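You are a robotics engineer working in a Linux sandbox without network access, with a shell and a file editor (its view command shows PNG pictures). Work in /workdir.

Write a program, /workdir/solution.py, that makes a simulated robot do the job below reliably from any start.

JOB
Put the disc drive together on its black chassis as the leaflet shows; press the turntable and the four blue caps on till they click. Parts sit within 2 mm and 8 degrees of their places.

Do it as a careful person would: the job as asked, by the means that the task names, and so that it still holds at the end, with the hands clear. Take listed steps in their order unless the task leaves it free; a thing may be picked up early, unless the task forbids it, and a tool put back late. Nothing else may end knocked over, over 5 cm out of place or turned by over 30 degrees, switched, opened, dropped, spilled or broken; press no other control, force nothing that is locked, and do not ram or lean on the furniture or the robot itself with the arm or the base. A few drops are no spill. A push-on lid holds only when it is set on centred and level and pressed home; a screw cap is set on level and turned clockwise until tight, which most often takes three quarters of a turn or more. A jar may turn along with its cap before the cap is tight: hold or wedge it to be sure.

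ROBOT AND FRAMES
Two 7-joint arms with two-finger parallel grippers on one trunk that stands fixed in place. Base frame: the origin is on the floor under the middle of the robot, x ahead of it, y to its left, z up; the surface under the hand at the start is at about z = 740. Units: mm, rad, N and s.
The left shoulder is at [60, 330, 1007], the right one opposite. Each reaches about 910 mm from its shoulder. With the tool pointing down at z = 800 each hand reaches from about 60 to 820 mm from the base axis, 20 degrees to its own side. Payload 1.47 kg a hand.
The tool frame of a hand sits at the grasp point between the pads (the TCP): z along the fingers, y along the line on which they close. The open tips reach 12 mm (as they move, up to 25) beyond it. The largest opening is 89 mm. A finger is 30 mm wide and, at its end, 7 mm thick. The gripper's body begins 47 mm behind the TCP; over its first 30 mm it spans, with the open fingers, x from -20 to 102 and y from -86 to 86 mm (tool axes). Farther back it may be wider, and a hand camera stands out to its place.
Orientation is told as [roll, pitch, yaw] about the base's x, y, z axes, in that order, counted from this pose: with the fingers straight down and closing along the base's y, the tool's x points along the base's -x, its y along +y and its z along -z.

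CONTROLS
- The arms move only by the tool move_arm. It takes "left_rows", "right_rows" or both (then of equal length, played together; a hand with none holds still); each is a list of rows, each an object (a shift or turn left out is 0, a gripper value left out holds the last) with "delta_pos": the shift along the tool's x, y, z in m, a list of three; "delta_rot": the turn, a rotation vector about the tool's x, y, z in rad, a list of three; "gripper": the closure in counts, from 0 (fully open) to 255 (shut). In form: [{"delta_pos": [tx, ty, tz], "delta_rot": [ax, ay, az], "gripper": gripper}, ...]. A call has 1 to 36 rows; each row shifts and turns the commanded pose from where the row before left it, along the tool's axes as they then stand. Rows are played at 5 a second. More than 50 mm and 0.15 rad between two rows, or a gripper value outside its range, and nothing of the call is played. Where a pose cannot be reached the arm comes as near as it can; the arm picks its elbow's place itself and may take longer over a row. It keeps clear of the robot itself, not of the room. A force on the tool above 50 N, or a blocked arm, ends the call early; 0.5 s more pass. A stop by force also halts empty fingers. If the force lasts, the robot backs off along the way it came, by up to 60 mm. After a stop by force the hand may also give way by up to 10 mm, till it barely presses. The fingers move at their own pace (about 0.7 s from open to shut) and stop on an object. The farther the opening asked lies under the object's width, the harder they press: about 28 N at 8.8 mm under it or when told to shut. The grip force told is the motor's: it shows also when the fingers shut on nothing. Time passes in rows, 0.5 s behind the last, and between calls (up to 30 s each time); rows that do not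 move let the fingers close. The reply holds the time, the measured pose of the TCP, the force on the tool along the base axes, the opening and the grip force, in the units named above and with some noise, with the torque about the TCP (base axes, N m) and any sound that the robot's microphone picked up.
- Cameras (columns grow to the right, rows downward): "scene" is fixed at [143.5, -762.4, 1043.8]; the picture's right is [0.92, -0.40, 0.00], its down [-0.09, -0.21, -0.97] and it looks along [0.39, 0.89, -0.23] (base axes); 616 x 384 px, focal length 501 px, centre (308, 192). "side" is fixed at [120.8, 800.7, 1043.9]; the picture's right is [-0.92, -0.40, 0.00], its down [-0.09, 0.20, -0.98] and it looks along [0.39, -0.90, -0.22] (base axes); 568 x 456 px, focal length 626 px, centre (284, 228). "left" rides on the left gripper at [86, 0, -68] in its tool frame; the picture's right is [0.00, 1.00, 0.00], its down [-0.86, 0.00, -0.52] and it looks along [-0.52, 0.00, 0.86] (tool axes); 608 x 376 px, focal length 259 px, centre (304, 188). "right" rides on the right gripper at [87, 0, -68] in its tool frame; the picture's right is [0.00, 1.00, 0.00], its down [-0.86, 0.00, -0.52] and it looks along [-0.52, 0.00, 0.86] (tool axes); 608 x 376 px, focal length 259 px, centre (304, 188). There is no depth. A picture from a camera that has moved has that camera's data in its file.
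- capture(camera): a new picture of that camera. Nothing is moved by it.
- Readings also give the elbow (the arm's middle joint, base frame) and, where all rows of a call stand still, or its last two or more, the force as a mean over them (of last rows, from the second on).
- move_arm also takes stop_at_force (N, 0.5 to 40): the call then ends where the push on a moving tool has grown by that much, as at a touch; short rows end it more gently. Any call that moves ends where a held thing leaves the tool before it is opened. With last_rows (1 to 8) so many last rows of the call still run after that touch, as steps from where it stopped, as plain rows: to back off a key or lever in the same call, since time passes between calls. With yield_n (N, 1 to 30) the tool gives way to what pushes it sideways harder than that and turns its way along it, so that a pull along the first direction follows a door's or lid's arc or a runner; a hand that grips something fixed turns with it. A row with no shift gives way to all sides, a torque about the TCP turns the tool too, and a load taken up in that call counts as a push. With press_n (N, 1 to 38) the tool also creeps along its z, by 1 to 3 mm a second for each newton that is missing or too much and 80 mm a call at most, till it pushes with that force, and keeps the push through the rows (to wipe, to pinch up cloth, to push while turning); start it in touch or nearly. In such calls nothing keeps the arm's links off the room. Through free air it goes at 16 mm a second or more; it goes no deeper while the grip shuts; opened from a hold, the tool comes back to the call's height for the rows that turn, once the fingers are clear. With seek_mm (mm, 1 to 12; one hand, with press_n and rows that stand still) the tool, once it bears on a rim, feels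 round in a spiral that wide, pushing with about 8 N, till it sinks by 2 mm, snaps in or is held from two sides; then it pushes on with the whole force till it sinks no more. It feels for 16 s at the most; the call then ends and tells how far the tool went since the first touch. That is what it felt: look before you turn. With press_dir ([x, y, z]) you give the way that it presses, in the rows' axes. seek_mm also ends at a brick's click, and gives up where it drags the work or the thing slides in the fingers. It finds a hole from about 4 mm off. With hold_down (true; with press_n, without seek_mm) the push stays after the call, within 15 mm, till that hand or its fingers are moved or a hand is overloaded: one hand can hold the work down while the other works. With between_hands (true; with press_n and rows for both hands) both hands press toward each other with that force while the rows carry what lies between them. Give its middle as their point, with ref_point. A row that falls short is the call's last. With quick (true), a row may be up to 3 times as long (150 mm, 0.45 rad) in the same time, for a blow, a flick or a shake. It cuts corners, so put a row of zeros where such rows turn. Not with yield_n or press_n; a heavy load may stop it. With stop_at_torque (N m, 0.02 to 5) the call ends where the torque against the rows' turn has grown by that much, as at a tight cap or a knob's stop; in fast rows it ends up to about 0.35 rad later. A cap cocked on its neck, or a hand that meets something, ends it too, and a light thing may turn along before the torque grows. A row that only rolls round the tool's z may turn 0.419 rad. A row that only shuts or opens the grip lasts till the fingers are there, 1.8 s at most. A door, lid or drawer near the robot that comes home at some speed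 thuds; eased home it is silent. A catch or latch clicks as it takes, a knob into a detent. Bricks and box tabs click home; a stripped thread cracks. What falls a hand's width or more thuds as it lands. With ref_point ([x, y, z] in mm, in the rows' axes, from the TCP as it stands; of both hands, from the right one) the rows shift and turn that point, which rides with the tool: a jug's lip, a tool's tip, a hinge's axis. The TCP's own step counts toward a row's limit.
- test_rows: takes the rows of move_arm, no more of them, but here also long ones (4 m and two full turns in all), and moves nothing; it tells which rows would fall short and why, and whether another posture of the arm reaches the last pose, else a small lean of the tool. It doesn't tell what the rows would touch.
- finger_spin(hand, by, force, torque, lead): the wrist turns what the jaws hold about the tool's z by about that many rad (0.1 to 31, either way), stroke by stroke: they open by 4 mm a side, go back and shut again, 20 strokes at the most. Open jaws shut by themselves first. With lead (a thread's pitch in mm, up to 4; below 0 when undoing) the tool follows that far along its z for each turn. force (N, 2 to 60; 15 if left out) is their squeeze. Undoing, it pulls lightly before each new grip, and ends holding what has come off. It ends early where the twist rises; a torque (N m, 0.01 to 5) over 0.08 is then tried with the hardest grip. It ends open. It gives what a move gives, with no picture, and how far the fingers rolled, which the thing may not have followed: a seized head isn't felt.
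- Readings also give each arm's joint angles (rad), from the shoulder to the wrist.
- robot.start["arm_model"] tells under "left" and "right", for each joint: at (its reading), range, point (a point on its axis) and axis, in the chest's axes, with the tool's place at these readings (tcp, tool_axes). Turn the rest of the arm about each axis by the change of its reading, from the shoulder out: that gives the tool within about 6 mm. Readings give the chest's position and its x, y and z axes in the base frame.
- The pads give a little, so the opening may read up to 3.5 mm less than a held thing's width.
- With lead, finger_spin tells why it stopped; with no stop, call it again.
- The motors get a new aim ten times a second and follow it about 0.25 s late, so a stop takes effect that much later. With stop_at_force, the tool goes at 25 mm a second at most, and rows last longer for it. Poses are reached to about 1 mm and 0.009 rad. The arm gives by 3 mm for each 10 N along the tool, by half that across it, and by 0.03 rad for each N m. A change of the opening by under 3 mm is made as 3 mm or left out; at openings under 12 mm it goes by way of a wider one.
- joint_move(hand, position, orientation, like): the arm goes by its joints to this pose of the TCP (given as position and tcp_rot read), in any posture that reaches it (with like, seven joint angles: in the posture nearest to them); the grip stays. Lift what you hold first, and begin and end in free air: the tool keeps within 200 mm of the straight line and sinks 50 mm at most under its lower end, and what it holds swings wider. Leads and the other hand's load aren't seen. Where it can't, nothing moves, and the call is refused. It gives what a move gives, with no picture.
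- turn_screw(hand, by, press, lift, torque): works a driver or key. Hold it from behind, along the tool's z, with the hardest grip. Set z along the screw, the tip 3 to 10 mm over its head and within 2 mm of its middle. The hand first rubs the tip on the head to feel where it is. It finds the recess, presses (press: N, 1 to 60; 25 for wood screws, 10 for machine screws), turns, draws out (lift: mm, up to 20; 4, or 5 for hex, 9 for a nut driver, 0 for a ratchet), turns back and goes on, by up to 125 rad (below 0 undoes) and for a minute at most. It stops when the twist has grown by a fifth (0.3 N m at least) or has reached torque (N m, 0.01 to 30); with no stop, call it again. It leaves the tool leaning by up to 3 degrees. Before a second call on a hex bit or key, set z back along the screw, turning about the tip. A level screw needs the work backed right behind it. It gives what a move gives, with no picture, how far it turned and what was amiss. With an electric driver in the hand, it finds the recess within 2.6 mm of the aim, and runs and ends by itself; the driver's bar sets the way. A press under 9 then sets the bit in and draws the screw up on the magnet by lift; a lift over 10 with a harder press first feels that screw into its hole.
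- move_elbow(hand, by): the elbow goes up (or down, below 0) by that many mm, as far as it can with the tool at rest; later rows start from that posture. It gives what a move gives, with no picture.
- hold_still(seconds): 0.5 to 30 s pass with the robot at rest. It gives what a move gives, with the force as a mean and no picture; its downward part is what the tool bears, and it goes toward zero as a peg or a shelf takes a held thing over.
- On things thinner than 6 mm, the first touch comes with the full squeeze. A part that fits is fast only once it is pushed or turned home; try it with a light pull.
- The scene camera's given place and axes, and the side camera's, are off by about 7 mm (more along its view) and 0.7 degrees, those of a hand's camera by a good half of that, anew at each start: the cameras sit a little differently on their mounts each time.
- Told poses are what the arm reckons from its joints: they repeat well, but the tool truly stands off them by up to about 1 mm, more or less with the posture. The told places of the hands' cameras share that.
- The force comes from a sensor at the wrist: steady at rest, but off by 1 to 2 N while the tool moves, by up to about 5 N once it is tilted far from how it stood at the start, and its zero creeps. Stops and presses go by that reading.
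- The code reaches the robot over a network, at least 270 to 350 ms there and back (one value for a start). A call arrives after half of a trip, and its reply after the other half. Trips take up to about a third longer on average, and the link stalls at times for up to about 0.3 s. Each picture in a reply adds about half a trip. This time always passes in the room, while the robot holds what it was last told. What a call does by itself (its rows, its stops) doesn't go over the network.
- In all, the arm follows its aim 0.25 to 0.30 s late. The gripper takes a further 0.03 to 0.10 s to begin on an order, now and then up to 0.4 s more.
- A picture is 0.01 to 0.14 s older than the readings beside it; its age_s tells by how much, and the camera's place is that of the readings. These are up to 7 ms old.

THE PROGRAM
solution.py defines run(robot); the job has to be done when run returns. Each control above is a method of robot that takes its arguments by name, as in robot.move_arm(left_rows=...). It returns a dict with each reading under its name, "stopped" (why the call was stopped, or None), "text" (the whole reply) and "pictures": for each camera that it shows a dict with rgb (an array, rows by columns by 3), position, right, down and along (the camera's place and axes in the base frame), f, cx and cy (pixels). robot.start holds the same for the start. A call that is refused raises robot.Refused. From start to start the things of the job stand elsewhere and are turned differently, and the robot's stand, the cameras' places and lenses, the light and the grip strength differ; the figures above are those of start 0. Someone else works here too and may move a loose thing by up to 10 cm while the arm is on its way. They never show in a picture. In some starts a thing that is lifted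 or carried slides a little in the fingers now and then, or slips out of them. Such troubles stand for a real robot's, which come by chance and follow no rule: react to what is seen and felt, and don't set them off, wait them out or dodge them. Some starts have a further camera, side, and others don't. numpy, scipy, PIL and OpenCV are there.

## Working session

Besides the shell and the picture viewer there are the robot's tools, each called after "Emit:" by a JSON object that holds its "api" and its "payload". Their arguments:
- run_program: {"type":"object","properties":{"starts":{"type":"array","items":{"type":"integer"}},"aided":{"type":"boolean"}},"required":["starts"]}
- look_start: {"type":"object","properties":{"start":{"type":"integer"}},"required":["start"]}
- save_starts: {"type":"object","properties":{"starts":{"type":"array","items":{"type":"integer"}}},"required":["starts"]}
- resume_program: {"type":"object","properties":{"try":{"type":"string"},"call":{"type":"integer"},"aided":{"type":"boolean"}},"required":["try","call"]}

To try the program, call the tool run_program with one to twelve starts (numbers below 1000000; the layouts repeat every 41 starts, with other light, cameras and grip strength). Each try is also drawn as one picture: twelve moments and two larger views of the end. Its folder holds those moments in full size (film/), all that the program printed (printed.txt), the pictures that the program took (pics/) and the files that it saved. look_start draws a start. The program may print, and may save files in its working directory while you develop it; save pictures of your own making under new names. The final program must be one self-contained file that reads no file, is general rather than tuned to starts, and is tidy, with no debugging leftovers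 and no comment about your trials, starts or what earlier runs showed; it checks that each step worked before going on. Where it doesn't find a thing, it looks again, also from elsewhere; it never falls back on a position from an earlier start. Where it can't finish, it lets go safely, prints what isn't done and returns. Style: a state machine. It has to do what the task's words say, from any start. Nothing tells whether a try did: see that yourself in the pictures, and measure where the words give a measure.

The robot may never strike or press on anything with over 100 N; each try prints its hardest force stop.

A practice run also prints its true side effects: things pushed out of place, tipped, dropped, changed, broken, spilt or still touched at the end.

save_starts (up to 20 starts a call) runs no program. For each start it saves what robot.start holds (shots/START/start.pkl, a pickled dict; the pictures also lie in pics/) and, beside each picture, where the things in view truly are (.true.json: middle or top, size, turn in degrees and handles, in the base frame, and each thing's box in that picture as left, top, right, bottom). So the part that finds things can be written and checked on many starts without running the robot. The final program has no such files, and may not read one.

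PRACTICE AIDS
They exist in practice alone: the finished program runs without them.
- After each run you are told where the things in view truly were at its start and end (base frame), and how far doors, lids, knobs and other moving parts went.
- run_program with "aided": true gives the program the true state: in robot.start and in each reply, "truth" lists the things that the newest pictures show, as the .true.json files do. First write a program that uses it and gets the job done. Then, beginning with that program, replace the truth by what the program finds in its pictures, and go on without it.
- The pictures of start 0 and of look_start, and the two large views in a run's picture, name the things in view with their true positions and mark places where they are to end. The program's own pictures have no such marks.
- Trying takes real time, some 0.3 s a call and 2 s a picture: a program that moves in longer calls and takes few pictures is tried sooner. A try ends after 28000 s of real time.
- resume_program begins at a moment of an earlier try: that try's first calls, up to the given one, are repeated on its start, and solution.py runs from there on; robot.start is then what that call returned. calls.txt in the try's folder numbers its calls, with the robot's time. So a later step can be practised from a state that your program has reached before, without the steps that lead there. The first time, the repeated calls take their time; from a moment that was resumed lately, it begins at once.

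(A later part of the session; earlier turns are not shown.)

```bash
cd /workdir; cat src/a_* src/e_* 
```

```text
"""Assembles the disc drive: a state machine over model-based hand-camera vision and guarded moves.

Lengths are in mm, angles in rad, forces in N. Poses are 4 x 4 matrices in the base frame.
"""
import itertools
from collections import Counter
from contextlib import suppress
from dataclasses import dataclass
from functools import cache

import cv2
import numpy as np
from scipy import ndimage
from scipy.spatial.transform import Rotation


class Mishap(Exception):
    """A step did not work out."""


def require(condition, complaint):
    if not condition:
        raise Mishap(complaint)


# ---------------------------------------------------------------- poses

X, Y, Z = np.eye(3)


def unit(v):
    return v / np.maximum(np.linalg.norm(v, axis=-1, keepdims=True), 1e-9)


def turn(vector):
    return Rotation.from_rotvec(vector).as_matrix()


def turn_vector(matrix):
    return Rotation.from_matrix(matrix).as_rotvec()


def pose(place=(0, 0, 0), axes=np.eye(3)):
    matrix = np.eye(4)
    matrix[:3, :3], matrix[:3, 3] = axes, place
    return matrix


def inverse(frame):
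    return pose(-frame[:3, :3].T @ frame[:3, 3], frame[:3, :3].T)


def apply(frame, points):
    return np.asarray(points, float) @ frame[:3, :3].T + frame[:3, 3]


def shifted(frame, by):
    return pose(frame[:3, 3] + by, frame[:3, :3])


def nudged(frame, step):
    """The frame shifted by step[:3] and turned about its origin by step[3:], along the outer axes."""
    return pose(frame[:3, 3] + step[:3], turn(step[3:]) @ frame[:3, :3])


def difference(frame, origin):
    """The step that nudges origin onto frame."""
    return np.r_[frame[:3, 3] - origin[:3, 3], turn_vector(frame[:3, :3] @ origin[:3, :3].T)]


def spun(frame, angle):
    """The frame turned about its own z."""
    return frame @ pose(axes=turn(Z * angle))


def tilt_of(frame):
    return np.arccos(np.clip(frame[..., 2, 2], -1, 1))


def heading(angle):
    return np.array([np.cos(angle), np.sin(angle), 0.0])


def bearing(vector):
    return np.arctan2(vector[..., 1], vector[..., 0])


def wrap(angle, period=2 * np.pi):
    return (angle + period / 2) % period - period / 2


def angle_between(a, b):
    return np.arccos(np.clip(unit(a) @ unit(b), -1, 1))


def tipped_to(axis):
    """The least turn that takes the vertical to this axis."""
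    normal = np.cross(Z, axis)
    return turn((unit(normal) if np.linalg.norm(normal) > 1e-6 else X) * angle_between(Z, axis))


def tool_axes(yaw, lean=0.0):
    """Fingers down, turned by yaw; a lean above 0 points them away from the camera's side."""
    return turn(Z * yaw) @ turn(-Y * lean) @ np.diag([-1.0, 1.0, -1.0])

# ---------------------------------------------------------------- maps, and finding things

MAP_CORNER, MAP_SIZE = np.array([100, -800, 0]), np.array([1100, 1600])


def disc(radius):
    return cv2.getStructuringElement(cv2.MORPH_ELLIPSE, (2 * radius + 1,) * 2)


class Relief:
    """A height map, a millimetre to a cell, with a tight, a snug and a roomy margin."""

    def __init__(self, heights, solids=()):
        self.heights = heights.astype(np.float32)
        for shape, frame in solids:
            hull, into = apply(frame, shape.hull), inverse(frame)
            (x0, y0), (x1, y1) = self.cells(hull.min(0) - 1), self.cells(hull.max(0) + 2)
            points = lattice(np.arange(x0, x1), np.arange(y0, y1), [TABLE]) + MAP_CORNER
            above = np.array([*hull.mean(0)[:2], 1e5])
            shares = np.minimum(shape.entries(apply(into, above), apply(into, points)).min(0), 1)
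            tops = above[2] + shares.reshape(x1 - x0, y1 - y0) * (TABLE - above[2])
            self.heights[x0:x1, y0:y1] = np.maximum(self.heights[x0:x1, y0:y1], tops)
        self.tight, self.snug, self.roomy = (cv2.dilate(self.heights, disc(margin)) for margin in (1, 3, 5))

    @staticmethod
    def cells(points):
        cells = np.clip(np.rint((points - MAP_CORNER)[..., :2]), 0, MAP_SIZE - 1).astype(int)
        return cells[..., 0], cells[..., 1]

    def headroom(self, frames, points):
        """For each frame, how far its lowest point stays above the tight, the snug and the roomy map."""
        placed = points @ frames[..., :3, :3].swapaxes(-1, -2) + frames[..., None, :3, 3]
        cells = self.cells(placed)
        return [(placed[..., 2] - heights[cells]).min(-1) for heights in (self.tight, self.snug, self.roomy)]


class Chart:
    """For each cell of a map: the share of the views that see each tint just above the given heights."""
    CELL = 2

    def __init__(self, views, heights=np.full(MAP_SIZE, TABLE + 4), blockers=()):
        heights = heights[::self.CELL, ::self.CELL]
        points = lattice(*map(range, heights.shape), [0]) * self.CELL + MAP_CORNER
        points[:, 2] = heights.ravel() + 5
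        votes = np.zeros((8, len(points)), np.float32)
        for view in views:
            seen = np.flatnonzero(view.shows(points, blockers))
            votes[view.tints_at(points[seen]), seen] += 1
        self.points = points.reshape(*heights.shape, 3)
        self.shares = (votes / np.maximum(votes.sum(0), 1)).reshape(8, *heights.shape)
        self.bare = self.shares[GREEN] + self.shares[WOOD]
        self.grey = self.shares[LIGHT] + self.shares[DARK]
        self.coloured = self.shares[[ORANGE, GOLD, BLUE, RED]].sum(0)

    def beyond(self, shape, frame):
        """How far each cell lies outside the shape's bounds, seen from above."""
        return (np.abs(apply(inverse(frame), self.points) - shape.middle) - (shape.high - shape.middle))[..., :2].max(-1)

    def best_rectangle(self, worth, size, yaws):
        """The mean worth in the rectangle that covers most of it, and that rectangle's frame."""
        found = []
        for yaw in yaws:
            outline = cv2.boxPoints(((0, 0), tuple(np.divide(size, self.CELL)), np.degrees(yaw)))
            half = int(np.abs(outline).max()) + 1
            patch = cv2.fillConvexPoly(np.zeros((2 * half + 1,) * 2, np.float32), np.int32(np.rint(outline + half)), 1)
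            means = cv2.filter2D(np.float32(worth), -1, patch.T / patch.sum(), borderType=cv2.BORDER_CONSTANT)
            cell = np.unravel_index(means.argmax(), means.shape)
            found.append((means[cell], pose((*self.points[cell][:2], TABLE + 8), turn(Z * yaw))))
        return max(found, key=lambda item: item[0])

    def bench(self, swing=30):
        """Rough frames of the board, whose y points away from the robot, and of the chassis within swing degrees of that."""
        cover, board = self.best_rectangle(self.shares[GREEN] - self.shares[WOOD], BOARD.high[:2] * 2,
                                           np.radians(np.arange(-140, -39, 2)))
        worth = np.where(self.beyond(BOARD, board) < 0, self.grey - 0.2 * self.shares[LIGHT] + self.coloured - self.bare, -1)
        fill, chassis = self.best_rectangle(worth, CHASSIS.high[:2] * 2,
                                            bearing(board[:3, 0]) + np.radians(np.arange(-swing, swing + 1, 3)))
        require(cover > 0.3 and fill > 0.2, "the board and the chassis are not in sight")
        return board, chassis

    def leaflet(self, board):
        """The frame of the leaflet, which leans back from where the table's wood turns to paper; or None."""
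        paper = self.grey - self.bare
        worth = np.where(apply(inverse(board), self.points)[..., 1] > BOARD.high[1],
                         np.roll(paper, -4, 0) - np.roll(paper, 4, 0), 0)
        step, foot = self.best_rectangle(worth * (self.beyond(BOARD, board) < 170), (420, 8),
                                         bearing(board[:3, 0]) + np.radians(np.arange(-16, 17, 1)))
        return foot @ pose((0, -4, -8), turn(X * LEAFLET_SLOPE)) if step > 1 else None

    def free_table(self, board, notch=28):
        """The cells on and near the board where nothing but parts can be; notches this wide in the table's rim count too."""
        beyond = self.beyond(BOARD, board)
        patches, _ = ndimage.label(ndimage.binary_opening(self.bare > 0.6, iterations=2) | (beyond < 32))
        table = np.uint8(patches == patches.flat[beyond.argmin()])
        table = cv2.morphologyEx(table, cv2.MORPH_CLOSE, disc(notch // (2 * self.CELL)))
        return (beyond < 140) & ndimage.binary_fill_holes(table)

    def ground(self, board):
        """Heights of the board, the leaflet and the table; what is unknown counts as ever higher farther off."""
        before = apply(inverse(board), self.points)[..., 1] < -BOARD.high[1]
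        known = self.free_table(board) | (self.beyond(BOARD, board) < 70) | before & (self.beyond(BOARD, board) < 300)
        heights = TABLE + np.minimum(0.9 * self.CELL * ndimage.distance_transform_edt(~known), 150)
        leaflet = self.leaflet(board)
        nearest_stands = [board @ pose((x, 165, -8), turn(X * LEAFLET_SLOPE)) for x in (-90, 90)]
        stands = nearest_stands if leaflet is None else [leaflet]
        return Relief(np.kron(heights, np.ones((self.CELL,) * 2)), [(BOARD, board), *[(LEAFLET, frame) for frame in stands]])

    def blobs(self, covered):
        """The place and the tints of each part-sized patch of covered cells."""
        covered = np.uint8(ndimage.binary_fill_holes(covered))
        while (depth := cv2.distanceTransform(covered, cv2.DIST_L2, 5) * self.CELL).max() > 3.5:
            cell = np.unravel_index(cv2.GaussianBlur(depth, (0, 0), 1.5).argmax(), depth.shape)
            spans = np.linalg.norm((self.points - self.points[cell])[..., :2], axis=2)
            yield self.points[cell], np.flatnonzero(self.shares[:, spans < depth.max()].mean(1) > 0.2)
            covered[spans < 1.45 * depth.max() + 4] = 0


@cache
def attitudes(kind, level):
    """The ways that a part may rest: on one of its ends, or else tipped."""
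    rings = ((0, 1), (180, 1)) if level else ((18, 6), (36, 12), (62, 12), (90, 24), (140, 12))
    spins = np.arange(0, 2 * np.pi / kind.sides, np.pi / (12 if level else 6)) if kind.sides else [0]
    return [turn(Z * azimuth) @ turn(Y * np.radians(tilt)) @ turn(Z * (spin - azimuth * (tilt < 50)))
            for tilt, count in rings if tilt <= 90 or not kind.reversible
            for azimuth in np.arange(count) * 2 * np.pi / count for spin in (spins if level or tilt < 50 else spins[::3])]


def fit_score(kind, frame, views, blockers):
    return edge_score(kind.shape, frame, views, blockers) * (1 + 0.5 * paint_score(kind, frame, views, blockers))


def resting(shape, foot, axes):
    """The frame with these axes that has the shape's middle over the foot and its lowest point level with it."""
    return pose(foot - np.r_[(axes @ shape.middle)[:2], (shape.hull @ axes[2]).min()], axes)


def end_for_end(kind, frame):
    return frame @ pose(Z * sum(kind.holds[0][2:4]), turn(Y * np.pi))


def cap_marks(frame, views, blockers):
    """How much darker than their flanks the groove under a cap's top and the hole in its bottom look."""
    ring, darkness = circle(7, 0)[0], 0
    for middles, across, outward in ((ring + 10.7 * Z, 1.5 * Z, ring / 7), (0 * ring, 0.6 * ring, -Z)):
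        depths = []
        for view in views:
            facing = (unit(apply(inverse(frame), view.eye) - middles) * outward).sum(1) > 0.3
            lines = apply(frame, [middles + share * across for share in (-1, -0.3, 0, 0.3, 1)])
            shades = np.log(np.maximum(view.colours_at(view.project(lines)).sum(2), 0) + 20)
            depths += list((shades[[0, 4]].min(0) - shades[1:4].min(0))[facing & view.shows(lines[2], blockers)])
        darkness += sum(depths) / (len(depths) + 10)
    return darkness


def right_way_round(kind, frame, views, blockers):
    """Of the frame and its reverse, the one that explains more of the views: the two ends of some parts look much alike."""
    def gain(frame):
        if kind is CAPS:
            return cap_marks(frame, views, blockers) + 0.15 * frame[2, 2]
        evidence, count = edge_evidence(kind.shape, frame, views, blockers)
        return evidence - 0.25 * count + 4 * frame[2, 2]
    if kind.reversible:
        return frame if frame[2, 2] > 0 else end_for_end(kind, frame)
    give = 0.1 if abs(frame[2, 2]) < 0.999 else 0.002
    return max(frame, refine(kind.shape, end_for_end(kind, frame), views, (2, 2, 2, give, give, 0.1), blockers), key=gain)


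def favour(kind, frame, views, blockers):
    """What settles a doubt between attitudes: most parts stand upright, and a cap shows its groove or its hole."""
    ends = (frame, end_for_end(kind, frame)) if kind is CAPS else ()
    return 0.05 * (tilt_of(frame) < 0.01) + 0.3 * max((cap_marks(end, views, blockers) for end in ends), default=0)


def identify(kinds, foot, views, blockers, span, content=0.78):
    """The best fits (score, kind, frame) of these kinds of part on a foot within span of this one, the best first.
    Tipped attitudes are tried unless a level one scores above content."""
    best = dict.fromkeys(kinds, (-1, None))
    for level in (True, False):
        for kind in kinds:
            shape = kind.shape
            guesses = [slide(shape, resting(shape, foot, axes), views, span, blockers, depth=5)
                       for axes in attitudes(kind, level)]
            for guess in sorted(guesses, key=lambda frame: -edge_score(shape, frame, views, blockers))[:4]:
                for give in (0.002, 0.15)[not level:]:
                    frame = refine(shape, guess, views, (2, 2, 2, give, give, 0.15), blockers,
                                   reaches=(2.5, 2.5, 1.8, 1.3, 1))
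                    score = fit_score(kind, frame, views, blockers) + favour(kind, frame, views, blockers)
                    best[kind] = max(best[kind], (score, frame), key=lambda fit: fit[0])
        if max(score for score, _ in best.values()) > content:
            break
    fits = []
    for kind, (score, frame) in best.items():
        frame = right_way_round(kind, frame, views, blockers)
        if not kind.sides:
            frame = pose(frame[:3, 3], turn(Z * bearing(frame[:3, 2])) @ turn(Y * tilt_of(frame)))
        fits.append((score, kind, frame))
    return sorted(fits, key=lambda fit: -fit[0])


def fit_large(shape, guesses, views, blockers, span, tilt):
    """The edge score and frame of the best fit of the drive, deck or board near any of the guesses."""
    guesses = sorted((slide(shape, guess, views, span, blockers, depth=30 * tilt) for guess in guesses),
                     key=lambda frame: -edge_score(shape, frame, views, blockers))
    spread = (4, 4, 0.3 + 30 * tilt, tilt, tilt, 0.04)
    fits = [refine(shape, guess, views, spread, blockers, reaches=(5, 3.5, 2.5, 1.8, 1.3, 1)) for guess in guesses[:3]]
    return max(((edge_score(shape, frame, views, blockers), frame) for frame in fits), key=lambda fit: fit[0])


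def fit_deck(guesses, views, blockers, slopes=(0.1,)):
    tilts = [np.zeros(3), *[slope * heading(angle) for slope in slopes for angle in np.arange(6) * np.pi / 3]]
    tilted = [nudged(guess, np.r_[0, 0, 0, tilt]) for guess in guesses for tilt in tilts]
    return fit_large(DECK, tilted, views, blockers, 7, 0.1)
```

```bash
cd /workdir; cat src/f_*
```

```text
# ---------------------------------------------------------------- what is known of the bench

FOUND, LARGE_FOUND = 0.45, 0.33


@dataclass(eq=False)
class Thing:
    """A loose part: the kinds that it may be, the likeliest first, and its frame."""
    kinds: list
    frame: np.ndarray

    @property
    def shape(self):
        return self.kinds[0].shape

    @property
    def middle(self):
        return apply(self.frame, self.shape.middle)

    def overlaps(self, other):
        """Whether the two can only be one and the same."""
        return DECKS not in self.kinds + other.kinds and np.linalg.norm(self.middle - other.middle) < 11


def levelled(frame, height=TABLE + 8):
    """The frame as it would lie flat on the board, or at another height."""
    return pose((*frame[:2, 3], height), turn(Z * bearing(frame[:3, 0])))


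def footing(point, height):
    """A point at this height; one that is about as low as the board is put midway between board and table."""
    return np.r_[point[:2], height if height > TABLE + 11 else TABLE + 4]


def sits(seat, offset):
    """Whether a part at this offset from its seat is in it, or waits there to be pressed home."""
    twist = wrap(bearing(offset[:3, 0]), 2 * np.pi / seat.kind.sides) if seat.kind.sides else 0
    return (np.linalg.norm(offset[:2, 3]) < 2 and -2.5 < offset[2, 3] < 2 + 3 * seat.clicks and abs(twist) < 0.11
            and tilt_of(offset) < (0.03 if seat.kind is DECKS else 0.11))


def seated(seat, target, views, blockers):
    """The frame of the part that the views show sitting level in the seat at the target, or None."""
    shape = seat.kind.shape
    frame = slide(shape, shifted(target, 2 * seat.clicks * Z), views, 1.5, blockers, depth=2.7)
    frame = refine(shape, frame, views, (1, 1, 1, 0.002, 0.002, 0.05), blockers, reaches=(2, 1.3, 1))
    seen = fit_score(seat.kind, frame, views, blockers) > FOUND + 0.05
    return frame if seen and sits(seat, inverse(target) @ frame) else None


class Bench:
    """The board, the drive as far as it is built (each seat's part in the chassis's frame) and the loose things."""

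    def __init__(self, chart):
        self.board, self.chassis = chart.bench()
        self.ground = chart.ground(self.board)
        self.built, self.things, self.drive_in_place = {}, [], True

    def drive(self):
        return [(CHASSIS, self.chassis), *[(seat.kind.shape, self.chassis @ offset) for seat, offset in self.built.items()]]

    def solids(self, without=None):
        return self.drive() + [(thing.shape, thing.frame) for thing in self.things if thing is not without]

    def relief(self, without=None):
        return Relief(self.ground.heights, self.solids(without))

    def frame_of(self, seat):
        return dict(self.drive())[seat.base] @ pose(seat.place)

    def unfastened(self):
        return [seat for seat in SEATS if seat in self.built and seat.kind in (FEED_MOTORS, SLEDS, SMALL_GEARS, LARGE_GEARS)]

    def on_drive(self, point):
        return (np.abs(apply(inverse(self.chassis), point)[:2]) < CHASSIS.high[:2]).all()

    def built_in(self, kind, frame):
        """Whether a fit only shows a part that already sits in the drive."""
        return any(np.linalg.norm(apply(self.chassis @ offset, seat.kind.shape.middle) - apply(frame, kind.shape.middle)) < 7
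                   for seat, offset in self.built.items() if seat.kind is not DECKS)

    def follow_drive(self, views, blockers=(), guesses=()):
        whole = Shape(*[Placed(shape, inverse(self.chassis) @ frame) for shape, frame in self.drive()])
        guesses = [spun(levelled(guess), yaw) for guess in (self.chassis, *guesses) for yaw in np.linspace(-0.05, 0.05, 5)]
        score, chassis = fit_large(whole, guesses, views, blockers, 8, 0.002)
        self.drive_in_place = score > LARGE_FOUND
        require(self.drive_in_place, "the chassis is not where it was")
        self.chassis = chassis

    def locate(self, seat, views, blockers):
        """The seat's frame as these views show it: first the whole drive is fitted, then the part that bears the seat."""
        self.follow_drive(views, blockers)
        blockers = [*blockers, *[solid for solid in self.drive() if solid[0] is not seat.base]]
        return refine(seat.base, dict(self.drive())[seat.base], views, (1, 1, 0.3, 0.003, 0.003, 0.02), blockers,
                      reaches=(2, 1.3, 1)) @ pose(seat.place)

    def lacking(self):
        """The kinds of part of which fewer are known than are still needed."""
        needed = Counter(seat.kind for seat in SEATS if seat not in self.built)
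        return needed - Counter(thing.kinds[0] for thing in self.things)

    def take_stock(self, views):
        """Finds the board, the drive and all loose things anew."""
        chart, decked = Chart(views), any(seat.kind is DECKS for seat in self.built)
        board, chassis = chart.bench(90 if decked else 30)
        self.board = levelled(fit_large(BOARD, [board], views, (), 6, 0.002)[1])
        self.ground, self.things = chart.ground(self.board), []
        self.follow_drive(showing(views, chassis[:3, 3] + 30 * Z), guesses=[chassis, spun(chassis, np.pi)][:1 + decked])
        if not decked:
            self.find_deck(chart, views, chart.free_table(self.board))
        self.find_parts(views, (chart.free_table(self.board), chart.free_table(self.board, notch=88)))

    def find_parts(self, views, regions):
        """Goes through the regions, each wider than the last, as long as a part is lacking."""
        solids, heights = self.solids(), self.relief().heights
        chart, floors = Chart(views, heights, solids), cv2.erode(heights, disc(3))
        raised = cv2.dilate(np.uint8(heights > TABLE + 9), disc(5))[::chart.CELL, ::chart.CELL]
        covered = chart.coloured + chart.grey * (raised == 0) > 0.5
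        known = [(seat.kind, self.frame_of(seat)[:3, 3]) for seat in self.built]
        for point, tints in (blob for region in regions if self.lacking() for blob in chart.blobs(region & covered)):
            kinds = [kind for kind in SMALL_KINDS if set(kind.tints) & set(tints)]
            if kinds and not any(kind in kinds and np.linalg.norm((place - point)[:2]) < 12 for kind, place in known):
                foot = footing(point, floors[Relief.cells(point)])
                fits = identify(kinds, foot, showing(views, foot + 10 * Z), solids, 6, content=0.6)
                thing = Thing([kind for _, kind, _ in fits], fits[0][2])
                if fits[0][0] > FOUND - 0.1 and not any(thing.overlaps(other) for other in self.things):
                    self.things.append(thing)
                    known.append((thing.kinds[0], thing.middle))

    def find_deck(self, chart, views, free):
        worth = np.where(chart.beyond(CHASSIS, self.chassis) > 3, chart.grey, chart.shares[LIGHT]) * free - chart.bare
        _, flat = chart.best_rectangle(worth, DECK.high[:2] * 2, np.radians(np.arange(0, 180, 4)))
        fits = []
        for height in (3, 11, 19, 27):
            guesses = [shifted(spun(flat, spin), Z * height) for spin in (0, np.pi)]
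            fits.append(fit_deck(guesses, showing(views, flat[:3, 3]), (), (0.1,) if height < 10 else (0.12, 0.26)))
            if fits[-1][0] > 0.52:
                break
        score, frame = max(fits, key=lambda fit: fit[0])
        if score > LARGE_FOUND:
            self.things.append(Thing([DECKS], frame))

    def recognise(self, thing, views):
        """Settles from close views what the thing is and how it lies. False if it is not there."""
        blockers = self.solids(thing)
        if thing.kinds == [DECKS]:
            score, thing.frame = fit_deck([thing.frame], views, blockers)
            return score > LARGE_FOUND
        fits, foot = [], footing(thing.middle, apply(thing.frame, thing.shape.hull)[:, 2].min())
        for height in (0, 9, 18, 27) if self.on_drive(foot) else (0,):
            fits += identify(thing.kinds, foot + Z * height, views, blockers, 6)
            score, kind, frame = max(fits, key=lambda fit: fit[0])
            if score > FOUND + 0.15:
                break
        if score < FOUND or self.built_in(kind, frame):
            return False
        floor = self.ground.heights[Relief.cells(frame[:3, 3])]
        if tilt_of(frame) < 0.04 and abs(frame[2, 3] - floor) < 2.5:
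            frame = refine(kind.shape, levelled(frame, floor), views, (2, 2, 0.03, 0.002, 0.002, 0.05), blockers)
        thing.kinds, thing.frame = [kind], frame
        return True

    def confirm(self, seat, thing, target, views):
        """Whether the views bear out that the thing, which is thought to be at the target, sits level in its seat."""
        if np.linalg.norm((thing.frame - target)[:3, 3]) > 6 or seat.kind is DECKS:
            return False
        frame = seated(seat, target, views, self.solids(thing))
        if frame is not None:
            thing.kinds, thing.frame = [seat.kind], frame
        return frame is not None

    def still_sits(self, seat, views):
        blockers = [solid for solid in self.solids() if solid[0] is not seat.kind.shape]
        return seated(seat, self.frame_of(seat), views, blockers) is not None

    def search_drive(self, kind, views, near):
        """Looks all over the drive, beginning near a point, for a part whose colour does not show it up there."""
        floors, fits = cv2.erode(self.relief().heights, disc(3)), []
        tiles = apply(self.chassis, lattice(np.arange(-66, 67, 22), np.arange(-50, 51, 20), [0]))
        for tile in sorted(tiles, key=lambda tile: np.linalg.norm(tile - near)):
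            foot = np.r_[tile[:2], floors[Relief.cells(tile)] + 3]
            score, _, frame = identify([kind], foot, views, self.solids(), 11, content=0.6)[0]
            in_sight = edge_evidence(kind.shape, frame, views, self.solids())[1] > 20 * len(views)
            fits.append((score if in_sight and not self.built_in(kind, frame) else 0, frame))
            if fits[-1][0] > 0.6:
                break
        score, frame = max(fits, key=lambda fit: fit[0])
        require(score > FOUND, f"no {kind.name} is in sight")
        self.things.append(Thing([kind], frame))

    def clearings(self, thing):
        """Frames on the board, or for the deck also on the table, with free room around; the handiest first."""
        shape, large = thing.shape, thing.kinds == [DECKS]
        reach = shape.high + (10 if large else 26)
        footprint = lattice(*[np.linspace(-size, size, int(size / 3)) for size in reach[:2]], [0])
        handy = np.array([self.board[0, 3] - 100, 0.3 * thing.middle[1], 0])
        places = sorted(apply(self.board, lattice(np.arange(-300, 301, 20), np.arange(-240, 101, 20), [0])),
                        key=lambda place: np.linalg.norm((place - handy)[:2]))
        relief = self.relief(thing)
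        for yaw in np.arange(4 if large else 2 if thing.kinds[0].sides else 1) * np.pi / 2:
            taken = []
            for place in places:
                frame = spun(pose(place, self.board[:3, :3]), yaw)
                heights = relief.roomy[relief.cells(apply(frame, footprint))]
                flat = np.ptp(heights) < 1.5 and heights.max() < TABLE + 10
                if (flat and (heights.min() > TABLE + 6 or large and place[0] > 440)
                        and all(np.linalg.norm(place - other) > 70 for other in taken) and len(taken) < 4):
                    taken.append(place)
                    yield pose((*place[:2], np.median(heights)), frame[:3, :3]), 0.15 * len(taken)
```

```bash
cd /workdir; cat src/i_*
```

```text
# ---------------------------------------------------------------- the job

AROUND = ((-0.55, -0.1), (0, -0.5), (0.55, -0.1))
SURVEY = ((0, 85), (160, 85), (320, 85), (320, -85), (160, -85), (0, -85))
OFFSETS = ((0, 0), (-1.1, 0), (1.1, 0), (0, 1.1), (0, -1.1), (-2.2, 0), (2.2, 0))
MOST_MISHAPS, MOST_TRIES = 60, 26
TOO_HEAVY = 2.0


class Job:
    """The state machine. Each state returns the next one; one that fails leads to recover."""

    def __init__(self, robot):
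        self.robot, self.arms = robot, [Arm(robot, "left"), Arm(robot, "right")]
        self.troubles = (Mishap, robot.Refused, ValueError, LookupError, cv2.error)
        self.arm = self.bench = self.seat = self.thing = self.plan = self.held = self.grip_edges = None
        self.goals, self.to_seat, self.vacant = [], False, []
        self.mishaps = self.surveys = self.tries = self.slides = 0
        self.to_fill, self.to_inspect = list(SEATS), []

    def run(self):
        state = self.set_up
        while state and self.mishaps < MOST_MISHAPS and self.tries <= MOST_TRIES:
            try:
                state = state()
            except self.troubles as mishap:
                print(f"Trying again: {mishap}.")
                self.mishaps += 1
                state = self.recover
        self.finish()

    # ------------------------------------------------------------ getting about

    def load(self):
        """Points on the held part, lowered by as much as it may slide in the fingers."""
        if self.held is None:
            return np.zeros((0, 3))
        points = apply(self.held, self.thing.shape.hull)
        return points + np.outer(0.22 * np.abs(points[:, 0]), Z)

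    def travel(self, goal, opening=None):
        arm, relief = self.arm, self.bench.relief(None if self.held is None else self.thing)
        openings = (arm.opening, arm.opening if opening is None else opening)
        points = np.vstack([*map(gripper_points, openings), self.load()])
        for remedy in arm.remedies():
            if remedy:
                with suppress(*self.troubles):
                    remedy()
            for way in itertools.islice(routes(arm, goal, points, relief, self.bench.board[:3, 3] - 110 * X), 4):
                if arm.can_follow(way):
                    require(arm.move(*way, opening=opening), arm.reply["stopped"] or "the arm fell short")
                    return
        arm.shunned.append(goal)
        raise Mishap("the arm has no free way")

    def park(self):
        self.travel(pose((400, 470 * self.arm.side, 1010), tool_axes(self.arm.side * 1.9)))

    def use(self, arm):
        """Makes this the working arm, once the other one is out of its way."""
        if arm is not self.arm:
            self.arm = self.arms[arm is self.arms[0]]
            self.park()
            self.arm = arm

    def look_at(self, target, spots, distance, wish=None):
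        tools = viewpoints(self.arm, target, spots, distance, self.bench.relief(), wish)
        if tools and np.linalg.norm((tools[-1] - self.arm.aim)[:3, 3]) < np.linalg.norm((tools[0] - self.arm.aim)[:3, 3]):
            tools.reverse()
        views = []
        for tool in tools:
            self.travel(tool, max(self.arm.opening, 60))
            views.append(self.arm.look())
        return views

    def look_around(self, target, distance):
        for arm in sorted(self.arms, key=lambda arm: np.linalg.norm(target - arm.shoulder) - 130 * (arm is self.arm)):
            self.use(arm)
            if views := self.look_at(target, AROUND, distance):
                return views
        raise Mishap("no camera can get a close look")

    # ------------------------------------------------------------ holding

    def holding(self):
        return self.held is not None and not self.arm.emptied and self.arm.opening > max(self.plan.grasp.width - 5, 1.5)

    def in_hand(self, view):
        """The held part's frame in the tool's; the pads leave it little play but along and about their faces."""
        held, across = self.held.copy(), view.tool[:3, 1]
        held[1, 3] -= apply(held, (*self.thing.kinds[0].handle, 6))[1]
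        along = unit(np.cross(across, Z))
        found = refine(self.thing.shape, view.tool @ held, [view], (1, 0.1, 0.2, 0.005, 0.02, 0.01),
                       axes=np.array([along, across, np.cross(along, across)]).T)
        return inverse(view.tool) @ found

    def carry(self, frame, height):
        """Brings the held part over this frame, higher by as much as it may slide."""
        clear = height + 7 + 0.22 * np.abs(self.load()[:, 0]).max()
        self.travel(shifted(frame, Z * clear) @ inverse(self.held))
        require(self.holding(), "the part slipped out")

    def let_go(self, frame=None):
        """Takes the push off the part first, so that the opening fingers do not drag it."""
        arm = self.arm
        self.thing.frame = arm.tool @ self.held if frame is None else frame
        self.held = None
        if (sprung := (arm.tool - arm.aim)[2, 3]) > 0.8:
            arm.rise(sprung)
        arm.grip(self.plan.grasp.width + RELEASE)
        arm.rise(30, row_shift=10)

    def put_down_here(self):
        self.arm.rise(TABLE - self.arm.tool[2, 3], row_shift=4, stop_at_force=5)
        self.let_go()

    def well_placed(self, offset):
        """Whether the part sits. Nothing guides the sled along its rails, so it is first held to a closer limit there."""
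        free_to_slide = self.seat.kind is SLEDS and self.seat in self.to_fill
        return sits(self.seat, offset) and not (free_to_slide and abs(offset[0, 3]) > 0.7 + 0.25 * self.tries)

    # ------------------------------------------------------------ states: finding

    def set_up(self):
        """Finds the board and the chassis roughly. A second look is taken with the hands turned."""
        for arm in self.arms * bool(self.mishaps):
            arm.move(spun(arm.aim, 0.6 * arm.side * (-1) ** (self.mishaps // 3)), opening=WIDEST)
        scene = self.robot.capture(camera="scene")["pictures"]["scene"]
        views = [View(scene, board_colour(scene), pose(scene["position"], camera_axes(scene)))]
        self.bench = Bench(Chart(views + [arm.look() for arm in self.arms]))
        return self.calibrate

    def calibrate(self):
        for arm in [arm for arm in self.arms if not arm.calibrated]:
            self.use(arm)
            middle = self.bench.chassis[:3, 3] + 10 * Z
            views = self.look_at(middle, ((-0.3, -0.1), (0.3, -0.25)), 200, (-1.9, 0))
            views += self.look_at(middle, ((0, -0.1),), 200, (-0.6, -0.3))
            require(len(views) > 1, "the chassis is out of reach")
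            self.bench.chassis = arm.calibrate(views, self.bench.chassis)
        return self.survey

    def survey(self):
        """Looks over the whole board, from other viewpoints each time."""
        views, variant = [], self.surveys % 3
        self.surveys += 1
        for arm in sorted(self.arms, key=lambda arm: arm is not self.arm):
            self.use(arm)
            for x, y in SURVEY[::-arm.side]:
                target = apply(self.bench.board, np.array([-x * arm.side, y, 0]) * (1, 1.12, 0.9)[variant])
                views += self.look_at(target, ((0, -0.2),), (240, 255, 225)[variant], (-1.9 + 0.4 * variant, -0.3))
        self.bench.take_stock(views)
        return self.choose

    def choose(self):
        if self.to_inspect:
            return self.inspect
        self.seat = next((seat for seat in SEATS if seat not in self.bench.built), None)
        if self.seat is None:
            return None
        found = [thing for thing in self.bench.things if self.seat.kind in thing.kinds
                 and all(np.linalg.norm(thing.middle - place) > 12 for place in self.vacant)]
        if not found:
            return self.search
        found.sort(key=lambda thing: np.linalg.norm(thing.middle - self.arm.shoulder)
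                   + 1000 * (thing.kinds[0] is not self.seat.kind) - 1000 * self.bench.on_drive(thing.middle))
        self.thing = found[self.tries // 5 % len(found)]
        return self.examine

    def search(self):
        """Looks for a part that has fallen on the drive."""
        self.vacant.clear()
        require(self.seat.kind is not DECKS and self.thing, f"no {self.seat.kind.name} is in sight")
        views = self.look_around(self.bench.chassis[:3, 3] + 20 * Z, 190)
        self.bench.follow_drive(views)
        self.bench.search_drive(self.seat.kind, views, self.thing.middle)
        return self.choose

    def examine(self):
        """Takes a close look at the thing: is it the right part, how does it lie, and does it sit in its seat?"""
        bench, seat, thing = self.bench, self.seat, self.thing
        place = thing.middle
        views = self.look_around(place, (200 if seat.kind is DECKS else 145) + 12 * (self.mishaps % 3))
        target = bench.frame_of(seat)
        if bench.on_drive(place):
            target = bench.locate(seat, views, [(thing.shape, thing.frame)])
        if not (bench.confirm(seat, thing, target, views) or bench.recognise(thing, views)):
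            self.vacant.append(place)
            raise Mishap(f"the {seat.kind.name} is not where it was")
        if thing.kinds != [seat.kind]:
            return self.choose
        if self.well_placed(inverse(target) @ thing.frame):
            if seat in self.to_fill:
                self.to_inspect = [other for other in bench.unfastened() if not bench.still_sits(other, views)]
            return self.press if seat.clicks else self.accept
        for other in bench.things:
            if other is not thing and np.linalg.norm(other.middle - thing.middle) < 65:
                bench.recognise(other, views)
        bench.things = [other for other in bench.things if other is thing or not other.overlaps(thing)]
        return self.decide

    # ------------------------------------------------------------ states: building

    def seat_goals(self):
        """The part in its seat or, where the fingers have no room for that, well inside the seat's mouth."""
        return [(shifted(self.bench.frame_of(self.seat), Z * height), 0.15 * height)
                for height in (0, 3, 6) if height == 0 or height <= self.seat.mouth - 4]

    def resting_goals(self):
        """Lists of places to set the part down, the best first: upright, tipped so that it rocks upright, lying."""
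        clearings = list(self.bench.clearings(self.thing))
        if self.seat.kind is DECKS:
            return [clearings]
        tilts = ((12, 20, 28), (90,), (102, 114))
        return [clearings, *[tipped_goals(self.seat.kind, clearings, degrees) for degrees in tilts]]

    def decide(self):
        """Plans to take the part straight to its seat or else, to right it or change hands, to a free place."""
        kind, start, relief = self.seat.kind, self.thing.frame, self.bench.relief(self.thing)
        arms = sorted(self.arms, key=lambda arm: arm is not self.arm)
        self.tries += 1
        self.goals, self.to_seat = self.seat_goals(), True
        if (kind is DECKS or tilt_of(start) < 0.06) and (plan := plan_transfer(arms, kind, start, self.goals, relief)):
            self.plan = plan
            return self.pick
        for squeeze, goals in itertools.product((0, 2.5), self.resting_goals()):
            if kind.sides:
                goals = [goal for goal in goals
                         if tilt_of(goal[0]) > 0.1 or plan_transfer(arms, kind, goal[0], self.seat_goals(), relief)]
            if plan := plan_transfer(arms, kind, start, goals, relief, squeeze):
                self.plan, self.goals, self.to_seat = plan, goals, False
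                return self.pick
        raise Mishap(f"the {kind.name} can't be gripped as it lies")

    def pick(self):
        arm, grasp, thing, kind = self.plan.arm, self.plan.grasp, self.thing, self.seat.kind
        self.use(arm)
        self.travel(shifted(self.plan.start @ grasp.tool, 26 * Z), grasp.width + 8)
        view, blockers, unladen = arm.look(), self.bench.solids(thing), arm.force[2]
        frame = refine(kind.shape, slide(kind.shape, self.plan.start, [view], 3, blockers), [view],
                       (2, 2, 0.3, 0.01, 0.01, 0.02), blockers)
        require(fit_score(kind, frame, [view], blockers) > 0.3, f"the {kind.name} is not where it was")
        thing.frame, tool = frame, frame @ grasp.tool
        arm.move(shifted(tool, 16 * Z), rest=0)
        arm.move(tool, stop_at_force=6)
        if np.linalg.norm((arm.tool - tool)[:3, 3]) < 3.2:
            arm.grip(grasp.width - 9)
            self.held = inverse(arm.tool) @ frame
        if not self.holding() or arm.opening > grasp.width + 3:
            self.held = None
            arm.shunned.append(tool)
            raise Mishap(f"the fingers missed the {kind.name}")
        view = arm.look()
        self.held = self.in_hand(view)
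        self.grip_edges = Outline(view, kind.shape, view.tool @ self.held)
        require(arm.rise(30, row_shift=6, rest=3) and self.holding(), f"the {kind.name} did not come up")
        if kind is not DECKS and unladen - arm.force[2] > TOO_HEAVY:
            self.put_down_here()
            raise Mishap(f"the {kind.name} holds fast to something")
        return self.insert if self.to_seat else self.set_down

    def insert(self):
        """Lowers the part into its seat by touch; where it meets the rim it is tried again a little to the side."""
        arm, bench, seat, shape = self.arm, self.bench, self.seat, self.thing.shape
        tool = best_placing(arm, self.plan.grasp, self.goals, bench.relief(self.thing))
        require(tool is not None, "the seat is out of reach")
        spin = inverse(bench.frame_of(seat)) @ tool @ inverse(self.plan.grasp.tool)
        lift, spin[:3, 3] = spin[2, 3], 0
        self.carry(bench.frame_of(seat) @ spin, seat.mouth)
        for along, across in OFFSETS:
            view = arm.look()
            if self.grip_edges.likeness(view) < 0.55 and self.slides < 3:
                self.slides += 1
                raise Mishap(f"the {seat.kind.name} slid in the fingers")
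            self.held = self.in_hand(view)
            frame = bench.locate(seat, [view], [(shape, view.tool @ self.held)]) @ spin
            goal = shifted(frame @ inverse(self.held), along * np.cross(Z, view.tool[:3, 1]) + across * view.tool[:3, 1])
            for height in (5, 2):
                require(arm.move(shifted(goal, Z * (seat.mouth + height))), "the part met something over its seat")
            arm.move(shifted(goal, Z * (lift if lift > 1 else -3)), row_shift=1.5, stop_at_force=5)
            require(self.holding(), "the part slipped out")
            if (arm.tool - goal)[2, 3] < max(seat.mouth - 3, lift + 1):
                self.let_go(frame)
                return self.examine
            arm.move(shifted(goal, Z * (seat.mouth + 8)))
        arm.shunned.append(tool)
        self.to_inspect = bench.unfastened()
        raise Mishap(f"the {seat.kind.name} does not go in")

    def set_down(self):
        arm = self.arm
        tool = best_placing(arm, self.plan.grasp, self.goals, self.bench.relief(self.thing))
        require(tool is not None, "the free place is out of reach")
        frame = tool @ inverse(self.plan.grasp.tool)
        self.carry(frame, 5)
        arm.move(shifted(frame, -3 * Z) @ inverse(self.held), row_shift=1.5, stop_at_force=4)
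        self.let_go(pose(frame[:3, 3], tipped_to(frame[:3, 2]).T @ frame[:3, :3]) if tilt_of(frame) < 0.6 else frame)
        if not self.bench.drive_in_place:
            return self.survey
        return self.choose if self.to_inspect else self.examine

    def press(self):
        """Presses the part home with the shut fingertips."""
        frame, relief = pose((*self.thing.frame[:2, 3], self.bench.frame_of(self.seat)[2, 3])), self.bench.relief(self.thing)
        self.tries += 2
        ways = []
        for arm, grasp in itertools.product(self.arms, pressing_grasps(self.thing.shape)):
            tools, costs = placings(arm, grasp, [(frame, grasp.cost + 0.5 * (arm is not self.arm))], relief)
            costs += 0.06 * np.abs(arm.roll_at(tools) - arm.joints[6]) + 0.5 * ~arm.reaches(pose(-25 * Z) @ tools)
            ways.append((costs.min(), arm, tools[costs.argmin()]))
        cost, arm, tool = min(ways, key=lambda way: way[0])
        require(np.isfinite(cost), f"the {self.seat.kind.name} is out of reach")
        self.use(arm)
        self.travel(shifted(tool, 14 * Z), 0)
        arm.move(shifted(tool, 4 * Z))
        clicked = arm.press()
        arm.rise(20)
        if clicked:
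            return self.accept
        arm.shunned.append(tool)
        return self.examine

    def accept(self):
        offset = inverse(self.bench.chassis) @ self.thing.frame
        nominal = inverse(self.bench.chassis) @ self.bench.frame_of(self.seat)
        self.bench.built[self.seat] = pose((*offset[:2, 3], nominal[2, 3]), turn(Z * bearing(offset[:3, 0])))
        self.bench.things.remove(self.thing)
        if self.seat in self.to_fill:
            self.to_fill.remove(self.seat)
            self.tries, self.slides, self.vacant = 0, 0, []
            for arm in self.arms:
                arm.shunned.clear()
            if not self.to_fill:
                self.to_inspect = self.bench.unfastened()
        return self.choose

    def inspect(self):
        """Takes up again a part that only lies in its seat, since later steps may have shaken it."""
        self.seat = self.to_inspect.pop(0)
        self.thing = Thing([self.seat.kind], self.bench.chassis @ self.bench.built.pop(self.seat))
        self.bench.things.append(self.thing)
        return self.examine

    # ------------------------------------------------------------ states: when things go wrong, and the end

    def recover(self):
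        """Sets down what is still held, to grip it anew; with an empty hand, gets clear and looks everything over."""
        if not all(arm.calibrated for arm in self.arms):
            return self.set_up
        arm = self.arm
        arm.move()
        if self.holding():
            arm.rise(15)
            relief, again = self.bench.relief(self.thing), self.goals is not None and not self.to_seat
            clearings, *others = self.resting_goals()
            back = (self.thing.frame, 1.0 if self.bench.drive_in_place else -1.0)
            for goals in [clearings + [back], *others][again:]:
                if goals and best_placing(arm, self.plan.grasp, goals, relief) is not None:
                    self.goals, self.to_seat = goals, False
                    return self.set_down
            self.put_down_here()
        elif self.held is not None:
            self.thing.frame = arm.tool @ self.held
            self.held = None
        arm.grip(arm.opening + 12)
        arm.rise(40, row_shift=15)
        return self.survey

    def finish(self):
        with suppress(*self.troubles):
            if self.holding():
                self.put_down_here()
            if self.arm:
                self.park()
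        missing = [seat.kind.name for seat in SEATS if not self.bench or seat not in self.bench.built]
        print(f"Not done: {', '.join(missing)}." if missing else "The drive is assembled.")


def run(robot):
    Job(robot).run()
```

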